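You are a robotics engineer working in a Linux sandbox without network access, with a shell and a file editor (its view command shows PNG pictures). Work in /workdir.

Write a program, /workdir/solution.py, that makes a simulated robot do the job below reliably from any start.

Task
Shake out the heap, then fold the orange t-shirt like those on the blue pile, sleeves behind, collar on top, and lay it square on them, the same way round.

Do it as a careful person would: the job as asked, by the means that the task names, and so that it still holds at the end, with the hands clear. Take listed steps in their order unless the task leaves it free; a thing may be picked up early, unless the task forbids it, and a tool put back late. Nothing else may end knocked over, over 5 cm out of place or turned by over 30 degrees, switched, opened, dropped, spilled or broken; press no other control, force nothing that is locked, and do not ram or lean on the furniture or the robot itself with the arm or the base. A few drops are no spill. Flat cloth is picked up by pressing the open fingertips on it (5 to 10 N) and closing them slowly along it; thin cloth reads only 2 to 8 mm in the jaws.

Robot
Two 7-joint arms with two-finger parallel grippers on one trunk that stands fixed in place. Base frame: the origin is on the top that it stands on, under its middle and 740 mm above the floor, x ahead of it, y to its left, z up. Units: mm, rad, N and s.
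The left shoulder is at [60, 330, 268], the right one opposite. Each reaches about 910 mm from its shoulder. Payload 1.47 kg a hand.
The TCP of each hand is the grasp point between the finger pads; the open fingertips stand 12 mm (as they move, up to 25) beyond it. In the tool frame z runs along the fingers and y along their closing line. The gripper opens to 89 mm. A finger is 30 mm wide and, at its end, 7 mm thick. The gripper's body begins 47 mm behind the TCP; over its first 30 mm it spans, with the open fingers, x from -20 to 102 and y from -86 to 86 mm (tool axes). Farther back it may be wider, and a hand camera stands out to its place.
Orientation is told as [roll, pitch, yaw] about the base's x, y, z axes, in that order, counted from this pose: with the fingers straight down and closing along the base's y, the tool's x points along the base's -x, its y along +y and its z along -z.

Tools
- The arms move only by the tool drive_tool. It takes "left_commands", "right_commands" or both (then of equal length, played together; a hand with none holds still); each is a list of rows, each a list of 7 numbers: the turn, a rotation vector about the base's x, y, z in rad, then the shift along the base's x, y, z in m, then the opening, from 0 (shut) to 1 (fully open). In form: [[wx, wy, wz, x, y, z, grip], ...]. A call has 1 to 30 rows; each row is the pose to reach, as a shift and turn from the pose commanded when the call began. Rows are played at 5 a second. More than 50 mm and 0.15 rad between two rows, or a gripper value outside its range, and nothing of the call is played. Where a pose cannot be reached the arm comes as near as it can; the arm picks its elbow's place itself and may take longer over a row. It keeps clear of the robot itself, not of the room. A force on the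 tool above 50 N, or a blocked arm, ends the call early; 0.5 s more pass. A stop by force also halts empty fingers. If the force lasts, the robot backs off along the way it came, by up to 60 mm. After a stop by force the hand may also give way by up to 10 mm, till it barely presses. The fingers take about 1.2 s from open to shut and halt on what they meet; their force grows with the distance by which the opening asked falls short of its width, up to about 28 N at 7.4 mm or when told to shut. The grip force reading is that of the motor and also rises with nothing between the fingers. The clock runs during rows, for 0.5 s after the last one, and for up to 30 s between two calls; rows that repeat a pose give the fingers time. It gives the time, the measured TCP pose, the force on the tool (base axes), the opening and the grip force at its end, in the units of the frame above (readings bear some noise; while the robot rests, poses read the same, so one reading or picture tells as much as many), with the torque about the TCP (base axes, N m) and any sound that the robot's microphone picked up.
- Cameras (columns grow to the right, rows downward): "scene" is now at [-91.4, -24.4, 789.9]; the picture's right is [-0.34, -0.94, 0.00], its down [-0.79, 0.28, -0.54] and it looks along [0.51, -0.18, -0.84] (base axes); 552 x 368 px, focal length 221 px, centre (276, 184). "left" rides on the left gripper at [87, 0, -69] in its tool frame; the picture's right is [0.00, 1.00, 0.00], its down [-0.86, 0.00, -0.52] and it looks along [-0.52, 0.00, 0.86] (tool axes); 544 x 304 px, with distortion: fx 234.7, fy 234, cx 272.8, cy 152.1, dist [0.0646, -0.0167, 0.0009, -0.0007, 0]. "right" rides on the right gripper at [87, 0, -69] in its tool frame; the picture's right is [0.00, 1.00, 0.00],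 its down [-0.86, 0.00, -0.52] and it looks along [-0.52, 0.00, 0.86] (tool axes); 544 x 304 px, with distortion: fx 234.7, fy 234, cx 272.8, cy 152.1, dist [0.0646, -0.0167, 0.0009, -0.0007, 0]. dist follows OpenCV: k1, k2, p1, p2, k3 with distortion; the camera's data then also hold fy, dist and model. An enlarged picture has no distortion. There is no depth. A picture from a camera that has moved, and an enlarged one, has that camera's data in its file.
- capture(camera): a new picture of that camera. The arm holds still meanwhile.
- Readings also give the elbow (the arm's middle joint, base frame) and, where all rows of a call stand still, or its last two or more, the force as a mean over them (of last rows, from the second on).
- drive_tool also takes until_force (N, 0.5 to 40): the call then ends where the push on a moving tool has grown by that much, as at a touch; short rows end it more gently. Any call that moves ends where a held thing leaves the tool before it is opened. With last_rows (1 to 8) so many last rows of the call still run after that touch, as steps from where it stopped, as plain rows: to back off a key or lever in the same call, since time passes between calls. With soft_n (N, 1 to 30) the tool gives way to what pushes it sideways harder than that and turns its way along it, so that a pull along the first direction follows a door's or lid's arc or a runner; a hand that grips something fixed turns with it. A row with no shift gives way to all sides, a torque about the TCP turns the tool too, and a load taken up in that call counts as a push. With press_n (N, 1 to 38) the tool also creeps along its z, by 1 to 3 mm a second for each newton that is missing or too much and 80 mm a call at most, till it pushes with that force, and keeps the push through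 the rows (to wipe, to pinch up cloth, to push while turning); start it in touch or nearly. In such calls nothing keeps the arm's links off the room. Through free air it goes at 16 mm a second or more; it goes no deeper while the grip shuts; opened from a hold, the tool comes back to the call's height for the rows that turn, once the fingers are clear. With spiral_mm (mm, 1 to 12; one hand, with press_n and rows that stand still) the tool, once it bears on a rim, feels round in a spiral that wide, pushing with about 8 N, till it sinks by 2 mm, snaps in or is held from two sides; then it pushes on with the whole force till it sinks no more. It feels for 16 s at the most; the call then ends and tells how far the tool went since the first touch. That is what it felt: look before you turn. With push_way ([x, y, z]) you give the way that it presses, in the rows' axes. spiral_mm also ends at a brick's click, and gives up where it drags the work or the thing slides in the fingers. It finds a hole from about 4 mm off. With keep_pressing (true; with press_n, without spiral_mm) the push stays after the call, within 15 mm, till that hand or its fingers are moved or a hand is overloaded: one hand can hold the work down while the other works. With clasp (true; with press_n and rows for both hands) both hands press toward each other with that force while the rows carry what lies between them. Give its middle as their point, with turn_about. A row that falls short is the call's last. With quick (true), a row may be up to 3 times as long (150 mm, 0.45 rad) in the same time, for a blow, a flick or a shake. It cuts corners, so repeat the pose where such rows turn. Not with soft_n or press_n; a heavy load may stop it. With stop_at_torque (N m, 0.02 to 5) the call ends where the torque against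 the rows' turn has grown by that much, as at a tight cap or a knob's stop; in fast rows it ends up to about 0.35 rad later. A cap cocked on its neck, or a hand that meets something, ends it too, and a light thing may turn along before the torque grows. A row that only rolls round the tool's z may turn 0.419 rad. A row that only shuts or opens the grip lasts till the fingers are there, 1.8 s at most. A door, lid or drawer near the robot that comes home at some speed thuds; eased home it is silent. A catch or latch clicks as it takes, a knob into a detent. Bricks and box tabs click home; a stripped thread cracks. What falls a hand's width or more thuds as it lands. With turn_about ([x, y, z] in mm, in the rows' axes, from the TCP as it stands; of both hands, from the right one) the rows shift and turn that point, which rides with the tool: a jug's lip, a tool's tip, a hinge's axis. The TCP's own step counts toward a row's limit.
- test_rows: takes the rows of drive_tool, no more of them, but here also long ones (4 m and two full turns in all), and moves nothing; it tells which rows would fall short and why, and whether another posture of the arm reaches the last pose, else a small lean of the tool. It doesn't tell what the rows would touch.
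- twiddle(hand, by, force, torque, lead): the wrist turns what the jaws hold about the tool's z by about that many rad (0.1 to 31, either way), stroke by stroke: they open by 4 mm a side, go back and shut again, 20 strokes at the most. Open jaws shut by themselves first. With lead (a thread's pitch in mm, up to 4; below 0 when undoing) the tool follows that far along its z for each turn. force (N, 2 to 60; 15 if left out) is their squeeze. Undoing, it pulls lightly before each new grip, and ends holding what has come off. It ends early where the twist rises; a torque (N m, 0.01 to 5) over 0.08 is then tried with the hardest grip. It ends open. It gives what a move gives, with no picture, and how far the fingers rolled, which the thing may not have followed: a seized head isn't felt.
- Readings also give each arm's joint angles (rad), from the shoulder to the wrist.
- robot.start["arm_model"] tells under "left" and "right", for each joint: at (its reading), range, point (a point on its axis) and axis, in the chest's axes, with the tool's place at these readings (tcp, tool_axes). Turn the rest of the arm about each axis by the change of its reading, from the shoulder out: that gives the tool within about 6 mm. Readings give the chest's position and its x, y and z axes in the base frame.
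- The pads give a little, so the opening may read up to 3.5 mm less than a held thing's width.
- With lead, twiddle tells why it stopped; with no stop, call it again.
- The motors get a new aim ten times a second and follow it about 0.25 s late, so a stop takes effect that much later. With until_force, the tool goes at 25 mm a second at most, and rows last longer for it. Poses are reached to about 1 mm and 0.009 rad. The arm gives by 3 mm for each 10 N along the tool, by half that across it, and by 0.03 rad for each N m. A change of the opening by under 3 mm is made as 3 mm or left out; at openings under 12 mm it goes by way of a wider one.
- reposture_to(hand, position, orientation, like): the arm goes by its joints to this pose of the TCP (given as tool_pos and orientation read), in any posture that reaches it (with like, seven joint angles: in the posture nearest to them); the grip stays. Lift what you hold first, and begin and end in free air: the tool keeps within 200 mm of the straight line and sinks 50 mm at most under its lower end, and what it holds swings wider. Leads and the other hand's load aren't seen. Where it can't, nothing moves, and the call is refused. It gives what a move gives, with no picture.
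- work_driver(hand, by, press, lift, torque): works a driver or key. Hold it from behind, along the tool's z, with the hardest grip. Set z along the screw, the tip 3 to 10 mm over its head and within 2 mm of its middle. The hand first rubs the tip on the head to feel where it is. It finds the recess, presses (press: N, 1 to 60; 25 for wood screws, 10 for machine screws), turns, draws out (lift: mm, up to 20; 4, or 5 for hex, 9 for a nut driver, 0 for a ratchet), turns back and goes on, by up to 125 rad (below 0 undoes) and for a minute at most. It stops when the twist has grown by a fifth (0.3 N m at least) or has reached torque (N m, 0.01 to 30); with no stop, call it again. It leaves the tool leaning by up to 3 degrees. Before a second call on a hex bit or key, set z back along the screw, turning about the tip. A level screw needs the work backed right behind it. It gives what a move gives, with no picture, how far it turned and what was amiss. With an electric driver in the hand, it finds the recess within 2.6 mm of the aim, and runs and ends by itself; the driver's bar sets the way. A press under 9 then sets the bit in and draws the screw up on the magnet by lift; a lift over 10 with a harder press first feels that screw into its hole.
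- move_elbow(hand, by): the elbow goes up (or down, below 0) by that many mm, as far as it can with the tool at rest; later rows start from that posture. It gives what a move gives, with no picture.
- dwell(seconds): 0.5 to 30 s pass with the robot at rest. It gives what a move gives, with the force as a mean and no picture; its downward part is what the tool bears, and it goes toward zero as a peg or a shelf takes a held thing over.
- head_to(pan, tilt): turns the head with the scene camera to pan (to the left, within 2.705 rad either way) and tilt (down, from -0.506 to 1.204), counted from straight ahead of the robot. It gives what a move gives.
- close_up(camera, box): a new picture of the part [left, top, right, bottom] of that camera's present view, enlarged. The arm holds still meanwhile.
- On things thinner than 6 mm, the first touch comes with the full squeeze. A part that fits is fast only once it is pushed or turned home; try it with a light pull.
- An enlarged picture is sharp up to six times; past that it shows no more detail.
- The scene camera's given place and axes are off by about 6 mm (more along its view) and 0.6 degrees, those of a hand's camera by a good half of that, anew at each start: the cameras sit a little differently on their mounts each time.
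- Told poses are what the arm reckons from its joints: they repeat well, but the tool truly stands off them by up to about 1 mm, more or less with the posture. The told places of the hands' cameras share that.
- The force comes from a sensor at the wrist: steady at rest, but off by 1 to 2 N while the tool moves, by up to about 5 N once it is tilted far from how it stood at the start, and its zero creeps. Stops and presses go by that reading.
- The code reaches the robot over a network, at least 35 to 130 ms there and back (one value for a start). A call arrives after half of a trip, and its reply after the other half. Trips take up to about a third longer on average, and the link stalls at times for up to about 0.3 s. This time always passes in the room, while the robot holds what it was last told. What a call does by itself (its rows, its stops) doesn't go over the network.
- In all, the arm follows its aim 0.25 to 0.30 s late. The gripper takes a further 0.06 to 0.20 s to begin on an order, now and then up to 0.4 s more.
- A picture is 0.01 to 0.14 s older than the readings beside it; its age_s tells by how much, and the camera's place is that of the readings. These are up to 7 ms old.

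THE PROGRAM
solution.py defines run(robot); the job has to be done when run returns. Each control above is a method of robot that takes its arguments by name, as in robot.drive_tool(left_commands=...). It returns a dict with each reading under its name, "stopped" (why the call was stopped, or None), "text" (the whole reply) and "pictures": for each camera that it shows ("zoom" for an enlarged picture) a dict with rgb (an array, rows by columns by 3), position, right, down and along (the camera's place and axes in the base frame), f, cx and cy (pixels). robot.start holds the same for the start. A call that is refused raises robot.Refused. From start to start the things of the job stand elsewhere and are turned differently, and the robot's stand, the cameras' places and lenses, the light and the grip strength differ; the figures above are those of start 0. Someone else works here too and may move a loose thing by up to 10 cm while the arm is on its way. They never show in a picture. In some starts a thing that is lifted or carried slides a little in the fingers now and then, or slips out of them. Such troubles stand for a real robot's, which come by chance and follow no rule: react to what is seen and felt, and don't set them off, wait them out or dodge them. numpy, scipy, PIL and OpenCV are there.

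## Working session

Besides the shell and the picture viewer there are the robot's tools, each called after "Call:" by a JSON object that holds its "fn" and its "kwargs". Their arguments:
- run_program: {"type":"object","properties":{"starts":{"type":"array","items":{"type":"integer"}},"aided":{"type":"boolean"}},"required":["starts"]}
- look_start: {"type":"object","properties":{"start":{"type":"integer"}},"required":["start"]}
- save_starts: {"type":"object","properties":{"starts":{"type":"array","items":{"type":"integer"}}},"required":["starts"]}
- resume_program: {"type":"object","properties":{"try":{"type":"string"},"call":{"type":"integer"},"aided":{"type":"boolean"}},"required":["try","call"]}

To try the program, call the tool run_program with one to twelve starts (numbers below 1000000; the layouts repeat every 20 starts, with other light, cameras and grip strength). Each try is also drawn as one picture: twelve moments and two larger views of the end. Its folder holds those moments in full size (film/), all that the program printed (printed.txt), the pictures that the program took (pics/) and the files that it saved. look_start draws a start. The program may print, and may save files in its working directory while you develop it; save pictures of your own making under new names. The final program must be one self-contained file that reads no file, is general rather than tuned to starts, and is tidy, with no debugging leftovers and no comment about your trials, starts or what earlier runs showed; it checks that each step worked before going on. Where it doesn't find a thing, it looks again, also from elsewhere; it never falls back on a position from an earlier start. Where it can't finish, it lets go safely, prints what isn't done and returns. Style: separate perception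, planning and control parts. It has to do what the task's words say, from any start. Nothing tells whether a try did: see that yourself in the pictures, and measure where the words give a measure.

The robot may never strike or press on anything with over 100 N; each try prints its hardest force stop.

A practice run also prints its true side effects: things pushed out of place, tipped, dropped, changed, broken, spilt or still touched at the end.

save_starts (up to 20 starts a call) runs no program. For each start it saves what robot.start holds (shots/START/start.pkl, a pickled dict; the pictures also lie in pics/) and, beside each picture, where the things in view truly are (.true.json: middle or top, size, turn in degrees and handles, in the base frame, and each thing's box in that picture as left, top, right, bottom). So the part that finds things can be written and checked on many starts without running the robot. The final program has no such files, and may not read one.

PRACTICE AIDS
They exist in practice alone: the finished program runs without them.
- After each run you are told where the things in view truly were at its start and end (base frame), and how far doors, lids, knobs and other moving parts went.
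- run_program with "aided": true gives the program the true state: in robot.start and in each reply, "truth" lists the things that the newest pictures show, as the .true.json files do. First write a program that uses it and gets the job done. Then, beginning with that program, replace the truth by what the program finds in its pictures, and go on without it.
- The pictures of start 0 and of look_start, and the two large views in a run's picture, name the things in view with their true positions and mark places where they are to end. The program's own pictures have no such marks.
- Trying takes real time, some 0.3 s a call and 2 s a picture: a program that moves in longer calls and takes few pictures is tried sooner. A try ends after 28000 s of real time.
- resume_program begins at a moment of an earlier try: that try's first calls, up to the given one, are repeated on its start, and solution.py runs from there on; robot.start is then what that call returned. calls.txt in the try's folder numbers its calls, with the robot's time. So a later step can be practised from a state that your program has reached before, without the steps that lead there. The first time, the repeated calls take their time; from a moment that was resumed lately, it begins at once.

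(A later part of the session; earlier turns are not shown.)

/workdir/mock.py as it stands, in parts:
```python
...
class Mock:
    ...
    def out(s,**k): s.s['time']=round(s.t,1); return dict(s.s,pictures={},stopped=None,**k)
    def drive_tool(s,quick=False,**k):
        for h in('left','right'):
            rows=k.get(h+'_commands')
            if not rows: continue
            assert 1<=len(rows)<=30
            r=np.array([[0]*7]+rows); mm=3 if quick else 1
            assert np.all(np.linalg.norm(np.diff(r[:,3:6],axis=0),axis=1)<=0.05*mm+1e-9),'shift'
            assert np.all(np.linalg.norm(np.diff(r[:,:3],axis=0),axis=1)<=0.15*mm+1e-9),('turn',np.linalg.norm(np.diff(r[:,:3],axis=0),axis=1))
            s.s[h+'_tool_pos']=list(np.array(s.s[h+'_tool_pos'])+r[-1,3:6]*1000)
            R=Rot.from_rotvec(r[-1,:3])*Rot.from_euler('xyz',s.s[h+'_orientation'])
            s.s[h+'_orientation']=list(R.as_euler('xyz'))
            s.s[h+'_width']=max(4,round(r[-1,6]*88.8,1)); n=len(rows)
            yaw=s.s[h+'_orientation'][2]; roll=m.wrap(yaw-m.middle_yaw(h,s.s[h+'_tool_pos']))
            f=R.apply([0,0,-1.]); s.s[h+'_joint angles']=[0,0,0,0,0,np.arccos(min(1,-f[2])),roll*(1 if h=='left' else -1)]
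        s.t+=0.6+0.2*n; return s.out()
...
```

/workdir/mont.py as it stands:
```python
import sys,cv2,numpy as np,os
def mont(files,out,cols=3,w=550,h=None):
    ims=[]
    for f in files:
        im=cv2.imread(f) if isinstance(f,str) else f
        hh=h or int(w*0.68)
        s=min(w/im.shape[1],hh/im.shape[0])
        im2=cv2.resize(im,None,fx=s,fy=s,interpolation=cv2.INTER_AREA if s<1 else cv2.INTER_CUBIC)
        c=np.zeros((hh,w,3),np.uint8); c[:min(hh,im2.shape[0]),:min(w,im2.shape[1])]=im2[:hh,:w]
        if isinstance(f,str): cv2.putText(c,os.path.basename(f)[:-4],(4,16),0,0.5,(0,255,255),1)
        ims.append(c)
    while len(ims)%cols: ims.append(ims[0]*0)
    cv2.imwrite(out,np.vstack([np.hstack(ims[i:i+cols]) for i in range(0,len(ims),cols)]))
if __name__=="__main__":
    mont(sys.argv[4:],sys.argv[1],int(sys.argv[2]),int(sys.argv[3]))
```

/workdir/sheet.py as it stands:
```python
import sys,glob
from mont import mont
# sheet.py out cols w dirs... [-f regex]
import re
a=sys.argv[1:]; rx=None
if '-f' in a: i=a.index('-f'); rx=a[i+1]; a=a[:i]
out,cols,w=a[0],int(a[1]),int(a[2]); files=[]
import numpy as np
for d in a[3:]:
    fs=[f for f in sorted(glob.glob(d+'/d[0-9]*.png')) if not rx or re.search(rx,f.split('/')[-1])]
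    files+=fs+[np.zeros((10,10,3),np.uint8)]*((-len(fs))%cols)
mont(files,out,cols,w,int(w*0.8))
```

View /workdir/s.png

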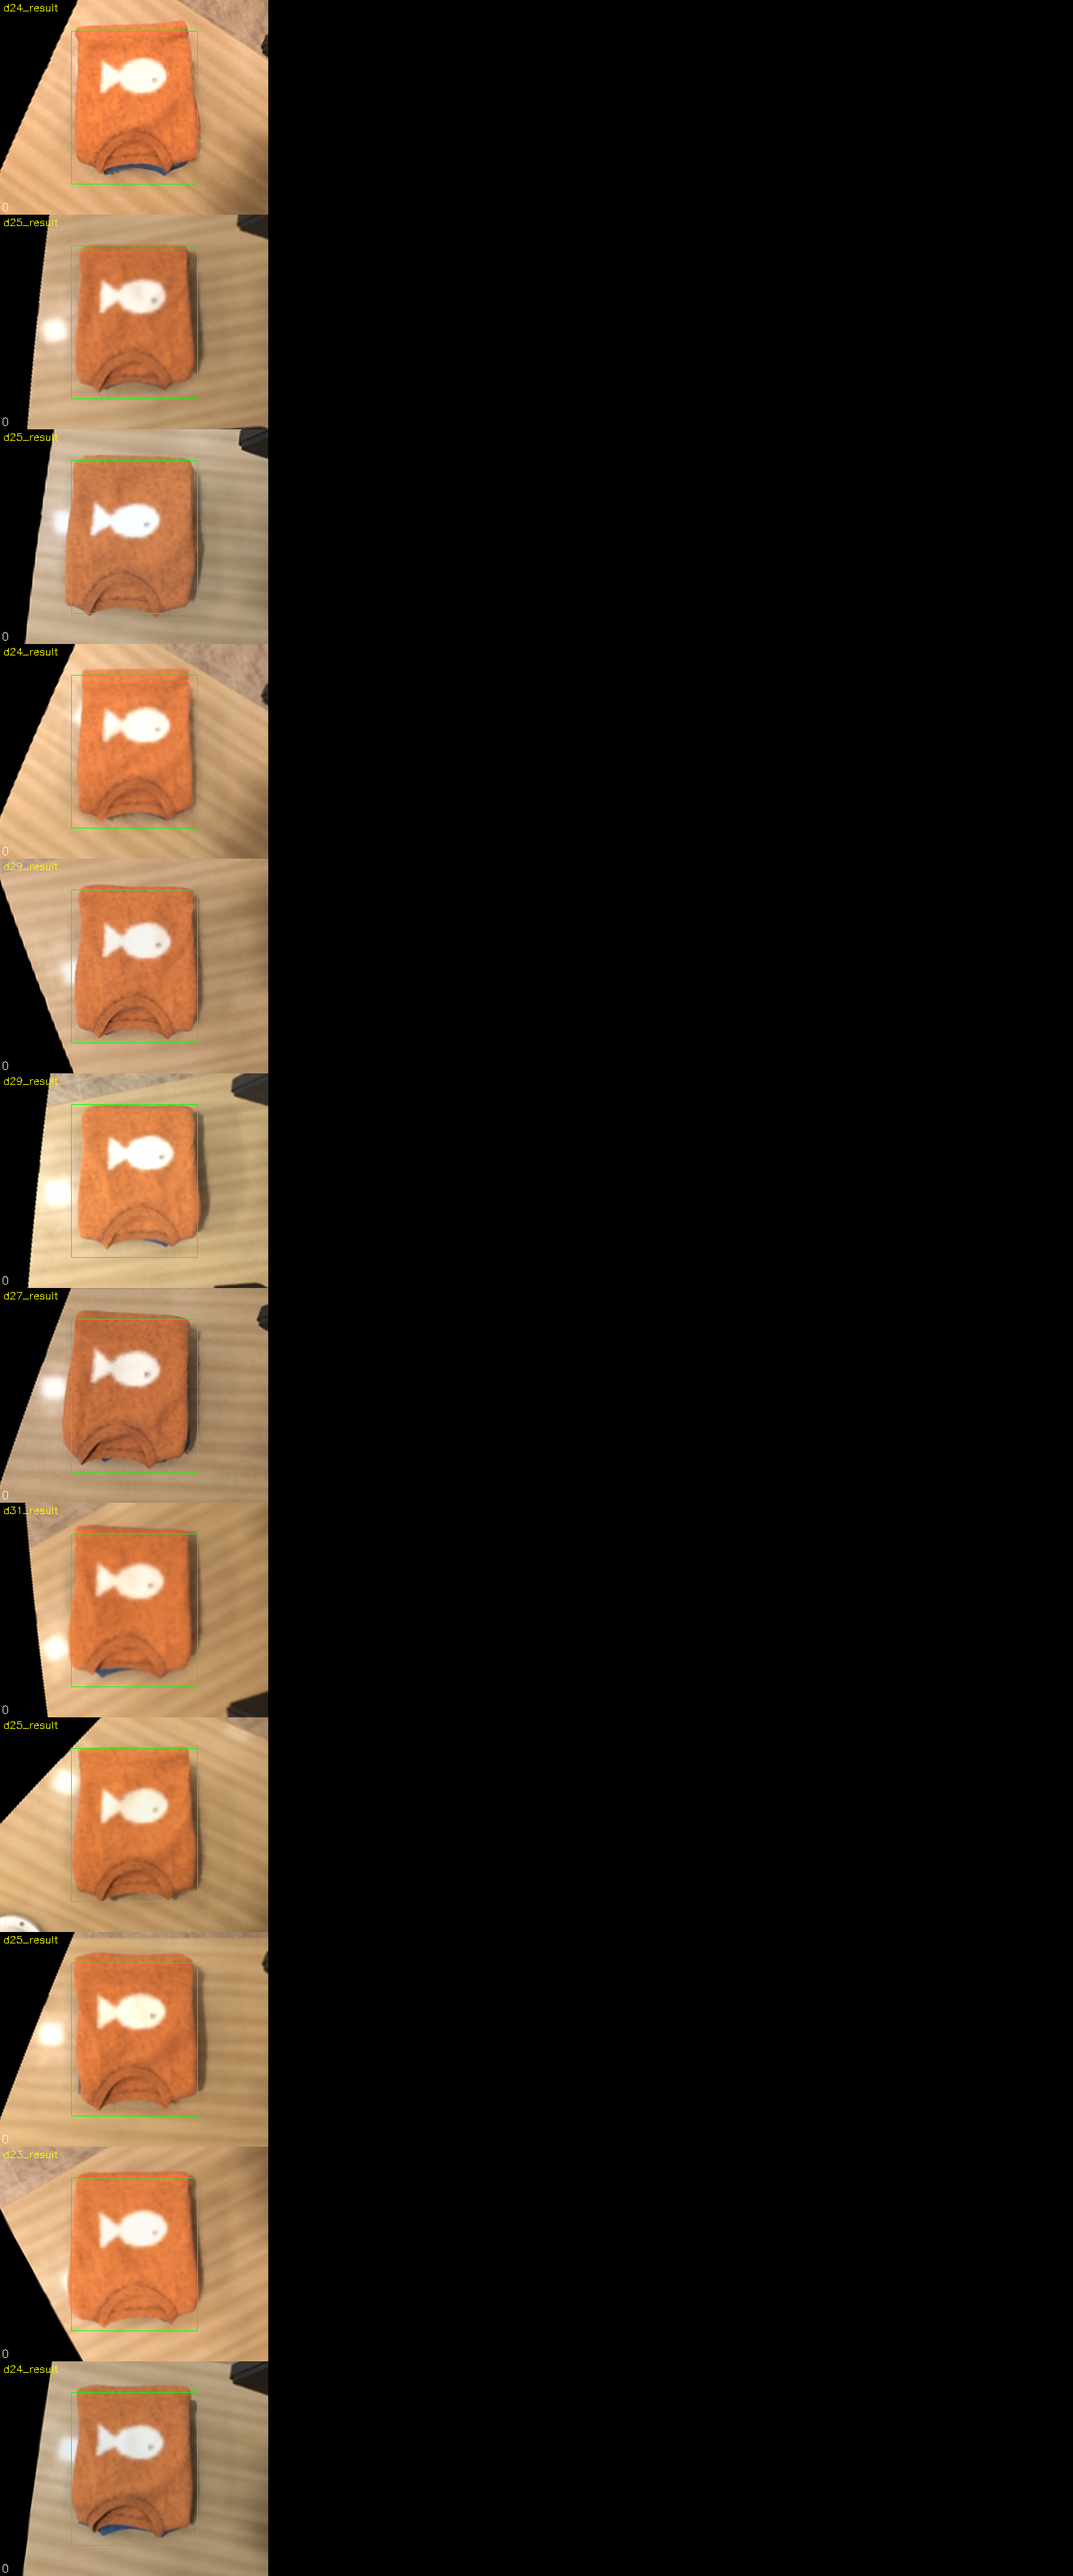

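```bash
cd /workdir; python3 sheet.py s.png 6 330 runs/027_start732; grep -v -e capture -e close_up runs/027_start732/log.txt | sed -E 's/drive_tool //' | cut -c1-250 | sed -n '/SHOW 7/,/SHOW 21/p' | grep -v "TRUTH\|PILE\|beside" | head -120
```

```text
  SHOW 7 spread 0.966 0.971 [ 226. -222.    1.    0.  400.] [ 224. -218.    0.   15.  179.] print 0.0
  READY 0.966 226 -2 0.02
  SLEEVES [[327.0, 241.0], [351.0, -190.0]] -404.0 -424.0
[86] reposture_to t=149.2 real=4  |l 269 -102 122 F -0.3 0.0 -0.6 w44.1 q 1.1 0.2 0.0 2.2 -0.0 0.8 -0.4 |r 380 -481 300 F 0.1 0.0 -0.1 w43.5 q -0.4 -0.4 -0.0 2.2 -0.0 1.3 -1.6
[87] reposture_to t=153.0 real=5  |l 269 -102 122 F -0.3 0.1 -0.5 w44.1 q 1.1 0.2 0.0 2.2 -0.0 0.8 -0.4 |r 280 -342 121 F 0.0 0.1 -0.1 w43.5 q -0.8 -0.7 0.8 2.8 0.4 1.2 1.1
[88] t=154.4 real=2  |l 269 -102 122 F -0.1 0.1 -0.5 w30.0 q 1.1 0.2 0.0 2.2 -0.0 0.8 -0.4 |r 280 -342 122 F 0.3 0.2 -0.4 w29.6 q -0.8 -0.7 0.8 2.8 0.4 1.2 1.1
[89] t=155.9 real=5  |l 269 -101 30 F -0.2 0.1 -0.2 w30.0 q 1.1 0.4 0.0 2.2 -0.0 0.6 -0.4 |r 279 -341 30 F 0.0 0.1 0.8 w29.6 q -0.9 -0.4 1.0 2.9 0.5 0.7 1.1
[90] t=157.9 real=16  |l 201 -103 28 F 1.3 -0.5 3.3 w30.0 q 1.2 0.3 0.1 2.3 -0.0 0.5 -0.3 |r 219 -344 36 F -0.2 0.5 0.1 w29.6 q -0.9 -0.4 1.0 2.9 0.4 1.0 1.1
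[91] t=158.9 real=7  |l 200 -102 119 F 0.0 -0.2 -0.4 w30.0 q 1.1 0.1 0.1 2.3 -0.0 0.8 -0.3 |r 221 -344 130 F 0.2 0.0 -0.1 w29.6 q -0.9 -0.7 0.8 2.8 0.3 1.4 1.1
[92] reposture_to t=160.8 real=4  |l 200 -103 120 F -0.2 0.0 -0.4 w30.0 q 1.1 0.1 0.1 2.3 -0.0 0.8 -0.3 |r 381 -480 300 F 0.1 0.1 -0.4 w29.6 q -0.4 -0.4 -0.0 2.2 0.0 1.3 1.1
[93] reposture_to t=163.4 real=4  |l 379 481 300 F -0.1 0.0 -0.3 w30.0 q -0.4 -0.4 -0.0 2.2 -0.0 1.3 -1.6 |r 380 -480 300 F 0.1 0.1 -0.3 w29.6 q -0.4 -0.4 0.0 2.2 0.0 1.3 1.1
[94] t=164.3 real=1  |l 380 479 299 F -0.3 0.2 -0.5 w30.0 q -0.4 -0.4 -0.0 2.3 -0.0 1.3 -1.6 |r 379 -481 300 F 0.2 0.1 -0.2 w29.6 q -0.4 -0.4 -0.0 2.2 -0.0 1.3 1.1
  SHOW 8 spread 0.962 0.974 [ 162. -220.    0.    0.  400.] [ 163. -221.    0.  274.  191.] print 0.0
  READY 0.962 162 0 0.0
  SLEEVES [[332.0, 246.0], [368.0, -186.0]] -406.0 -424.0
  COLLAR [422. 422. 424.] [584. 584. 586.] 580.0
[99] reposture_to t=170.2 real=5  |l 492 -82 122 F -0.1 0.0 -0.5 w30.0 q 0.8 0.5 -0.0 1.6 0.0 1.0 2.3 |r 380 -481 300 F 0.0 0.1 -0.3 w29.6 q -0.4 -0.4 -0.0 2.2 -0.0 1.3 1.1
[100] reposture_to t=172.5 real=3  |l 492 -82 122 F -0.2 0.2 -0.6 w30.0 q 0.8 0.5 -0.0 1.6 0.0 1.0 2.3 |r 491 -359 122 F -0.2 -0.1 -0.4 w29.6 q -0.1 0.0 0.1 2.3 0.0 0.8 1.5
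[101] t=174.7 real=3  |l 492 -82 122 F -0.2 0.1 -0.6 w30.0 q 0.8 0.5 -0.0 1.6 0.0 1.0 2.3 |r 493 -358 121 F 0.2 0.0 -0.2 w29.6 q -0.1 0.0 0.1 2.3 -0.0 0.8 1.5
[102] t=176.2 real=4  |l 492 -82 30 F -0.2 0.1 -0.4 w30.0 q 0.8 0.7 -0.0 1.7 0.0 0.8 2.3 |r 492 -357 30 F 0.1 -0.1 -0.5 w29.6 q -0.1 0.3 -0.0 2.4 -0.0 0.5 1.5
[103] t=179.6 real=35  |l 493 -83 27 F -1.1 0.9 4.2 w30.0 q 0.8 0.7 -0.0 1.7 0.0 0.8 2.3 |r 494 -362 26 F -0.3 2.0 4.9 w29.6 q -0.1 0.3 -0.0 2.4 0.0 0.5 1.5
[104] t=180.8 real=10  |l 492 -82 120 F -0.1 0.0 -0.6 w30.0 q 0.8 0.5 -0.0 1.6 0.0 1.0 2.3 |r 493 -363 120 F -0.1 0.1 -0.5 w29.6 q -0.0 0.0 -0.0 2.3 0.0 0.8 1.5
[105] reposture_to t=182.3 real=5  |l 492 -82 120 F -0.2 -0.1 -0.6 w30.0 q 0.8 0.5 -0.0 1.6 0.0 1.0 2.3 |r 380 -480 301 F -0.2 -0.2 0.1 w29.6 q -0.4 -0.4 -0.0 2.2 0.0 1.3 1.1
[106] reposture_to t=184.6 real=4  |l 380 480 300 F -0.1 0.1 -0.3 w30.0 q -0.4 -0.4 -0.0 2.2 -0.0 1.3 1.1 |r 380 -480 300 F 0.1 -0.1 -0.4 w29.6 q -0.4 -0.4 -0.0 2.2 -0.0 1.3 1.1
[107] t=185.4 real=2  |l 380 480 301 F -0.1 -0.1 -0.6 w30.0 q -0.4 -0.4 -0.0 2.2 -0.0 1.3 1.1 |r 380 -480 300 F 0.3 -0.1 -0.5 w29.6 q -0.4 -0.4 -0.0 2.2 -0.0 1.3 1.1
  SHOW 10 spread 0.957 0.972 [ 166. -227.    2.    0.  400.] [ 164. -226.    2.  269.  185.] print 0.0
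  READY 0.957 166 -7 0.03
  SLEEVES [[337.0, 242.0], [360.0, -189.0]] -404.0 -424.0
  COLLAR [418. 421. 417.] [586. 586. 580.] 580.0
  SHOW 11 hem  print 0.0
[111] reposture_to t=188.8 real=4  |l 178 -83 122 F -0.3 0.1 -0.5 w30.0 q 1.1 0.0 0.2 2.4 -0.0 0.8 -0.3 |r 380 -480 300 F 0.2 -0.1 -0.5 w29.6 q -0.4 -0.4 -0.0 2.2 -0.0 1.3 1.1
[112] reposture_to t=190.6 real=2  |l 178 -83 123 F -0.2 0.1 -0.6 w30.0 q 1.1 0.0 0.2 2.4 -0.0 0.8 -0.3 |r 194 -298 118 F 0.1 0.2 -0.2 w29.6 q -0.6 -0.7 0.9 2.8 0.4 1.5 1.4
[113] t=192.1 real=2  |l 178 -83 122 F -0.3 -0.2 -0.6 w42.0 q 1.1 0.0 0.2 2.4 0.0 0.8 -0.3 |r 195 -298 119 F 0.1 0.1 -0.3 w41.6 q -0.6 -0.7 0.9 2.8 0.4 1.5 1.4
  shift left [-2. -4.] 0.008
  shift right [ -0. -30.] 0.027
  edges (578.0, -428.0) [-1.411 -2.425  4.249 -0.007  0.012  0.008]
[116] t=193.8 real=6  |l 176 -89 30 F -0.2 0.1 -0.2 w42.0 q 1.1 0.3 0.2 2.4 -0.1 0.5 -0.2 |r 196 -328 28 F 0.8 -0.3 3.0 w42.4 q -0.8 -0.3 0.9 2.9 0.3 1.0 1.3
[117] t=202.5 real=88 stopped in row 8 (right hand): the held thing left the tool; the commanded pose is now the measured one |l 177 -92 28 F -0.1 0.0 1.2 w3.6 q 1.1 0.3 0.2 2.4 -0.1 0.5 -0.2 |r 190 -328 25 F -0.9 1.2 9.3 w0.0 q -0.8 -0.3 0.9 2.9 0.3
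  TROUBLE stopped in row 8 (right hand): the held thing left the tool; the commanded pose is now the measured one
[118] t=204.8 real=20  |l 177 -92 170 F -0.2 0.1 -0.7 w45.2 q 1.1 -0.0 0.2 2.3 0.0 0.9 -0.3 |r 192 -327 164 F 0.0 0.2 -0.3 w44.8 q -0.7 -0.6 0.7 2.7 0.2 1.6 1.2
[119] reposture_to t=206.6 real=3  |l 177 -92 170 F -0.2 0.1 -0.6 w45.2 q 1.1 -0.0 0.2 2.3 0.0 0.9 -0.3 |r 380 -480 300 F 0.1 0.0 -0.2 w44.8 q -0.4 -0.4 -0.0 2.2 0.0 1.3 1.1
[120] reposture_to t=209.2 real=5  |l 379 480 300 F 0.0 0.0 -0.5 w45.2 q -0.4 -0.4 -0.0 2.3 -0.0 1.3 -1.6 |r 380 -480 300 F 0.2 0.1 -0.1 w44.8 q -0.4 -0.4 0.0 2.2 0.0 1.3 1.1
[121] t=210.1 real=1  |l 381 480 299 F -0.2 -0.1 -0.5 w45.2 q -0.4 -0.4 -0.0 2.2 -0.0 1.3 -1.6 |r 380 -480 300 F 0.0 0.2 -0.1 w44.8 q -0.4 -0.4 -0.0 2.3 0.0 1.3 1.1
  SHOW 12 spread 0.956 0.967 [ 144. -230.    0.    0.  400.] [ 144. -229.    0.  273.  185.] print 0.0
  READY 0.956 144 -10 0.01
  SLEEVES [[340.0, 243.0], [373.0, -181.0]] -408.0 -428.0
  COLLAR [424. 426. 425.] [568. 570. 568.] 578.0
[125] reposture_to t=213.3 real=4  |l 470 -330 120 F -0.3 0.1 -0.6 w45.2 q 1.0 0.9 0.0 1.1 -0.0 0.7 -0.5 |r 380 -480 300 F 0.0 0.2 -0.1 w44.8 q -0.4 -0.4 -0.0 2.3 0.0 1.3 1.1
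[126] reposture_to t=214.9 real=3  |l 469 -330 121 F -0.2 0.1 -0.6 w45.2 q 1.0 0.9 0.0 1.1 -0.0 0.7 -0.5 |r 244 -340 120 F 0.0 0.1 0.0 w44.8 q -0.7 -0.6 0.7 2.8 0.3 1.3 1.2
[127] t=216.3 real=2  |l 470 -330 120 F -0.1 -0.1 -0.5 w30.0 q 1.0 0.9 0.0 1.1 -0.0 0.7 -0.5 |r 244 -340 120 F 0.2 0.4 0.2 w30.0 q -0.7 -0.6 0.6 2.8 0.3 1.3 1.2
[128] t=217.8 real=5  |l 470 -331 33 F -1.3 0.1 4.9 w30.4 q 1.0 1.1 0.0 1.1 -0.0 0.6 -0.5 |r 244 -340 30 F 1.3 0.5 4.6 w30.4 q -0.7 -0.3 0.8 2.9 0.3 0.8 1.3
[129] t=219.2 real=13  |l 468 -344 32 F -0.8 1.2 3.8 w30.4 q 1.0 1.1 0.0 1.1 -0.0 0.5 -0.5 |r 243 -356 31 F 0.7 1.2 3.3 w30.0 q -0.8 -0.3 0.7 3.0 0.3 0.8 1.2
[130] t=220.4 real=10  |l 469 -343 124 F 0.0 0.0 -0.2 w30.0 q 1.0 0.9 0.0 1.1 -0.0 0.6 -0.5 |r 244 -357 124 F -0.2 0.2 -0.5 w30.0 q -0.7 -0.6 0.6 2.8 0.3 1.3 1.1
[131] reposture_to t=222.1 real=6  |l 469 -343 123 F -0.1 0.1 -0.5 w30.0 q 1.0 0.9 0.0 1.1 -0.0 0.6 -0.5 |r 380 -480 300 F 0.3 0.2 -0.3 w30.0 q -0.4 -0.4 0.0 2.2 0.0 1.3 1.1
[132] reposture_to t=224.5 real=3  |l 380 480 300 F -0.1 0.1 -0.4 w30.0 q -0.4 -0.4 -0.0 2.3 -0.0 1.3 -1.6 |r 380 -480 300 F -0.1 0.3 -0.2 w30.0 q -0.4 -0.4 0.0 2.2 0.0 1.3 1.1
[133] t=225.3 real=1  |l 380 480 300 F -0.1 -0.2 -0.4 w30.0 q -0.4 -0.4 -0.0 2.2 -0.0 1.3 -1.6 |r 380 -480 300 F -0.2 0.3 -0.1 w30.0 q -0.4 -0.4 0.0 2.2 0.0 1.3 1.1
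  SHOW 13 spread 0.949 0.965 [ 143. -240.    0.    0.  400.] [ 143. -234.   -2.  271.  166.] print 0.0
  READY 0.949 143 -20 0.0
  SLEEVES [[337.0, 246.0], [379.0, -168.0]] -408.0 -428.0
  COLLAR [425. 427. 425.] [568. 570. 568.] 578.0
[137] reposture_to t=229.2 real=4  |l 468 -340 121 F -0.2 0.1 -0.6 w30.0 q 1.0 0.9 0.0 1.1 -0.0 0.6 -0.5 |r 380 -480 300 F 0.0 0.3 -0.1 w30.0 q -0.4 -0.4 0.0 2.2 0.0 1.3 1.1
[138] reposture_to t=231.0 real=2  |l 469 -340 120 F -0.2 0.0 -0.3 w30.0 q 1.0 0.9 0.0 1.1 -0.0 0.6 -0.5 |r 242 -351 120 F 0.1 0.2 -0.1 w30.0 q -1.0 -0.7 0.9 2.8 0.4 1.4 1.0
[139] t=233.2 real=3  |l 466 -342 118 F -0.3 0.1 -0.4 w30.0 q 1.0 1.0 0.0 1.1 -0.0 0.6 -0.5 |r 243 -352 120 F 0.3 0.0 0.0 w30.0 q -1.0 -0.7 0.9 2.8 0.4 1.4 1.0
[140] t=234.7 real=6  |l 465 -344 33 F -2.4 1.0 7.2 w30.8 q 1.0 1.1 0.0 1.1 -0.0 0.5 -0.5 |r 243 -352 31 F 1.4 0.8 4.3 w30.4 q -1.1 -0.5 1.1 2.9 0.6 0.9 1.0
[141] t=236.1 real=11  |l 464 -355 32 F -1.6 0.9 4.9 w30.8 q 1.0 1.1 0.0 1.1 -0.0 0.4 -0.5 |r 242 -368 31 F 0.9 1.5 3.8 w30.0 q -1.1 -0.4 1.1 2.9 0.5 0.9 1.0
[142] t=237.2 real=8  |l 464 -355 123 F 0.1 0.0 -0.4 w30.0 q 1.0 1.0 0.0 1.1 -0.0 0.6 -0.5 |r 242 -368 124 F -0.5 0.3 -0.2 w30.0 q -1.0 -0.7 0.8 2.8 0.4 1.4 0.9
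[143] reposture_to t=239.0 real=4  |l 464 -355 123 F -0.2 0.0 -0.3 w30.0 q 1.0 1.0 0.0 1.1 -0.0 0.6 -0.5 |r 380 -480 300 F 0.2 0.2 -0.4 w30.0 q -0.4 -0.4 0.0 2.2 0.0 1.3 1.1
[144] reposture_to t=241.8 real=5  |l 379 480 300 F -0.2 -0.2 -0.4 w30.0 q -0.4 -0.4 -0.0 2.2 -0.0 1.3 -1.6 |r 380 -480 300 F 0.1 0.3 -0.4 w30.0 q -0.4 -0.4 0.0 2.2 0.0 1.3 1.1
[145] t=242.7 real=1  |l 381 480 300 F -0.2 0.0 -0.5 w30.0 q -0.4 -0.4 -0.0 2.2 -0.0 1.3 -1.6 |r 380 -480 300 F 0.2 0.3 -0.1 w30.0 q -0.4 -0.4 0.0 2.3 0.0 1.3 1.1
  SHOW 14 spread 0.949 0.968 [ 151. -256.    1.    0.  400.] [ 150. -253.    0.  272.  155.] print 0.0
  READY 0.949 151 -36 0.02
  SLEEVES [[337.0, 241.0], [378.0, -159.0]] -406.0 -428.0
  COLLAR [422. 422. 418.] [574. 572. 566.] 578.0
  SHOW 15 hem  print 0.0
[149] reposture_to t=246.0 real=4  |l 175 -103 122 F -0.1 -0.2 -0.4 w30.0 q 1.1 0.1 0.2 2.3 0.0 0.7 -0.3 |r 380 -480 300 F 0.2 0.2 -0.2 w30.0 q -0.4 -0.4 0.0 2.3 0.0 1.3 1.1
[150] reposture_to t=247.8 real=2  |l 176 -103 122 F 0.0 0.0 -0.4 w30.0 q 1.1 0.1 0.2 2.3 0.0 0.7 -0.3 |r 184 -314 118 F 0.2 0.6 -0.1 w30.0 q -0.6 -0.6 0.7 2.8 0.3 1.5 1.4
[151] t=249.3 real=2  |l 176 -103 122 F -0.2 0.1 -0.2 w42.0 q 1.1 0.1 0.2 2.3 0.0 0.7 -0.3 |r 185 -314 118 F 0.2 0.6 -0.3 w42.0 q -0.6 -0.6 0.7 2.8 0.3 1.5 1.4
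  shift left [-0.  2.] 0.013
  shift right [ -2. -32.] 0.033
  edges (580.0, -432.0) [-1.250e+00 -1.645e+00  1.515e+01 -9.000e-03  1.800e-02  9.000e-03]
[154] t=250.6 real=2  |l 176 -107 70 F -0.2 0.2 -0.2 w42.0 q 1.1 0.2 0.2 2.3 -0.0 0.6 -0.3 |r 182 -334 82 F 0.1 0.2 0.0 w42.0 q -0.7 -0.5 0.7 2.9 0.3 1.3 1.3
  TROUBLE a hand fell short by 57 mm
[155] t=252.0 real=2  |l 175 -106 170 F -0.1 0.2 -0.3 w45.2 q 1.1 -0.0 0.2 2.3 0.0 0.9 -0.3 |r 185 -333 164 F -0.1 0.4 -0.4 w44.8 q -0.7 -0.6 0.6 2.7 0.2 1.6 1.3
[156] reposture_to t=253.7 real=2  |l 175 -107 171 F -0.2 0.0 -0.3 w45.2 q 1.1 -0.0 0.2 2.3 0.0 0.9 -0.3 |r 380 -480 300 F 0.1 0.1 0.1 w44.8 q -0.4 -0.4 -0.0 2.2 0.0 1.3 1.2
[157] reposture_to t=256.4 real=4  |l 380 480 300 F -0.2 -0.2 -0.4 w45.2 q -0.4 -0.4 -0.0 2.2 -0.0 1.3 -1.6 |r 380 -480 300 F 0.1 0.0 0.0 w44.8 q -0.4 -0.4 -0.0 2.2 0.0 1.3 1.2
[158] t=257.3 real=2  |l 380 480 300 F -0.3 -0.3 -0.4 w45.2 q -0.4 -0.4 -0.0 2.2 -0.0 1.3 -1.6 |r 380 -480 300 F 0.0 0.0 -0.1 w44.8 q -0.4 -0.4 0.0 2.3 -0.0 1.3 1.2
  SHOW 16 spread 0.951 0.970 [ 148. -248.   -1.    0.  400.] [ 149. -249.   -0.  274.  165.] print 0.0
  READY 0.951 148 -28 -0.01
  SLEEVES [[331.0, 245.0], [389.0, -156.0]] -410.0 -432.0
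  COLLAR [428. 426. 423.] [574. 574. 572.] 580.0
  SHOW 18 side 129 61 print 0.0
[163] reposture_to t=259.8 real=3  |l 380 480 300 F -0.2 -0.3 -0.4 w45.2 q -0.4 -0.4 -0.0 2.2 -0.0 1.3 -1.6 |r 180 -96 122 F 0.3 0.1 0.3 w44.8 q 0.3 -0.8 0.9 2.8 0.6 1.1 0.6
[164] reposture_to t=263.2 real=5  |l 474 -15 121 F -0.4 -0.1 -0.2 w45.2 q 0.7 0.4 0.0 1.9 -0.0 0.9 0.7 |r 181 -96 122 F 0.3 0.2 0.3 w44.8 q 0.3 -0.8 0.9 2.8 0.6 1.1 0.6
[165] t=264.6 real=2  |l 474 -15 123 F -0.3 -0.2 -0.2 w40.1 q 0.7 0.3 0.0 1.9 -0.0 0.9 0.7 |r 181 -96 122 F 0.3 0.1 0.0 w39.5 q 0.3 -0.8 0.9 2.8 0.6 1.1 0.6
  shift left [-2. -2.] 0.027
  shift right [4. 6.] 0.015
  edges (580.0, -432.0) [-3.3200e-01 -7.2100e-01  1.2147e+01 -8.0000e-03  1.7000e-02  6.0000e-03]
[168] t=266.3 real=6  |l 472 -17 31 F -0.1 -0.1 -0.1 w40.1 q 0.7 0.5 0.0 2.0 -0.0 0.7 0.7 |r 183 -91 30 F 0.5 -0.1 -0.2 w40.1 q 0.1 -0.4 1.1 2.9 0.7 0.5 0.6
[169] t=270.8 real=46  |l 473 -20 27 F -1.2 -1.5 7.0 w3.2 q 0.7 0.5 0.0 2.0 -0.0 0.6 0.7 |r 184 -91 27 F 0.7 -1.7 7.2 w2.5 q 0.1 -0.3 1.2 2.9 0.7 0.5 0.6
[170] t=273.8 real=34  |l 471 -266 68 F -0.4 -0.1 -0.1 w3.2 q 0.9 1.0 0.1 1.0 -0.1 1.0 1.0 |r 189 -204 49 F 0.5 0.4 0.2 w2.5 q 0.1 -0.5 0.8 2.9 0.5 0.9 0.4
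[171] t=277.3 real=16  |l 467 -304 176 F -0.6 -0.2 -0.9 w35.9 q 0.5 1.1 1.1 1.0 -1.1 1.1 1.4 |r 195 -246 157 F 0.3 0.6 -0.1 w35.9 q -0.1 -0.6 0.6 2.7 0.2 1.5 0.3
[172] reposture_to t=279.7 real=2  |l 468 -304 178 F -0.3 -0.3 -0.3 w35.9 q 0.5 1.1 1.1 1.0 -1.1 1.1 1.4 |r 380 -480 300 F 0.2 0.2 -0.1 w35.9 q -0.4 -0.4 -0.0 2.3 -0.0 1.3 -0.4
[173] reposture_to t=283.4 real=4  |l 381 480 300 F -0.3 -0.4 -0.4 w35.9 q -0.4 -0.4 -0.0 2.2 -0.0 1.3 -0.4 |r 380 -480 300 F 0.2 0.2 -0.1 w35.9 q -0.4 -0.4 -0.0 2.3 -0.0 1.3 -0.4
[174] t=284.2 real=1  |l 380 480 300 F -0.1 -0.2 -0.2 w35.9 q -0.4 -0.4 -0.0 2.2 -0.0 1.3 -0.4 |r 381 -480 300 F 0.4 0.2 -0.1 w35.9 q -0.4 -0.4 -0.0 2.2 -0.0 1.3 -0.4
  SHOW 19 left folded 0.963 [ 144. -240.   -1.   91.   84.] print 0.0
[178] reposture_to t=287.9 real=3  |l 477 -179 123 F -0.5 -0.2 -0.2 w35.9 q 0.9 0.8 0.0 1.3 -0.0 1.1 -0.7 |r 380 -480 300 F 0.4 0.3 -0.2 w35.9 q -0.4 -0.4 -0.0 2.2 -0.0 1.3 -0.4
[179] reposture_to t=290.2 real=3  |l 477 -179 123 F -0.4 -0.2 -0.3 w35.9 q 0.9 0.8 0.0 1.3 -0.0 1.1 -0.7 |r 210 -169 121 F 0.5 0.1 -0.1 w35.9 q 0.9 -0.5 -0.1 2.8 -0.0 1.1 -0.7
[180] t=292.5 real=2  |l 474 -181 121 F -0.2 -0.3 -0.3 w30.0 q 0.9 0.8 0.0 1.3 -0.0 1.1 -0.7 |r 211 -169 121 F 0.6 0.0 -0.1 w30.0 q 0.9 -0.5 -0.1 2.8 -0.0 1.1 -0.7
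[181] t=293.9 real=6  |l 475 -181 30 F -0.6 -0.4 1.7 w30.0 q 0.9 0.9 0.0 1.3 -0.0 0.9 -0.7 |r 210 -170 31 F 0.5 -1.1 4.8 w30.4 q 0.9 -0.3 -0.1 3.0 -0.0 0.6 -0.7
[182] t=297.4 real=32  |l 480 -18 30 F 0.0 -1.7 3.8 w30.0 q 0.6 0.5 0.1 1.9 -0.0 0.7 -1.0 |r 215 27 29 F 0.8 -0.9 3.2 w30.4 q 1.0 0.1 0.1 2.5 -0.0 0.5 -0.2
[183] t=298.6 real=9  |l 480 -16 122 F -0.2 -0.4 -0.2 w30.0 q 0.6 0.4 0.1 1.9 -0.0 0.9 -1.0 |r 214 27 123 F 0.2 -0.1 -0.3 w30.0 q 1.0 -0.1 0.2 2.5 0.0 0.8 -0.3
[184] reposture_to t=300.5 real=3  |l 380 480 300 F -0.1 -0.3 -0.3 w30.0 q -0.4 -0.4 -0.0 2.2 -0.0 1.3 -1.6 |r 214 27 123 F 0.2 0.0 -0.2 w30.0 q 1.0 -0.1 0.2 2.5 0.0 0.8 -0.3
[185] reposture_to t=303.2 real=4  |l 380 480 300 F 0.1 -0.4 -0.2 w30.0 q -0.4 -0.4 -0.0 2.2 -0.0 1.3 -1.6 |r 380 -480 300 F 0.4 0.0 -0.3 w30.0 q -0.4 -0.4 -0.0 2.2 -0.0 1.3 -1.6
[186] t=304.1 real=1  |l 380 480 300 F -0.1 0.0 -0.2 w30.0 q -0.4 -0.4 -0.0 2.3 -0.0 1.3 -1.6 |r 381 -480 300 F 0.4 0.1 -0.2 w30.0 q -0.4 -0.4 -0.0 2.2 -0.0 1.3 -1.6
  SHOW 20 left folded 0.965 [144. -28. -11.  94.  93.] print 0.0
  SHOW 21 side 58 133 print 0.0
```

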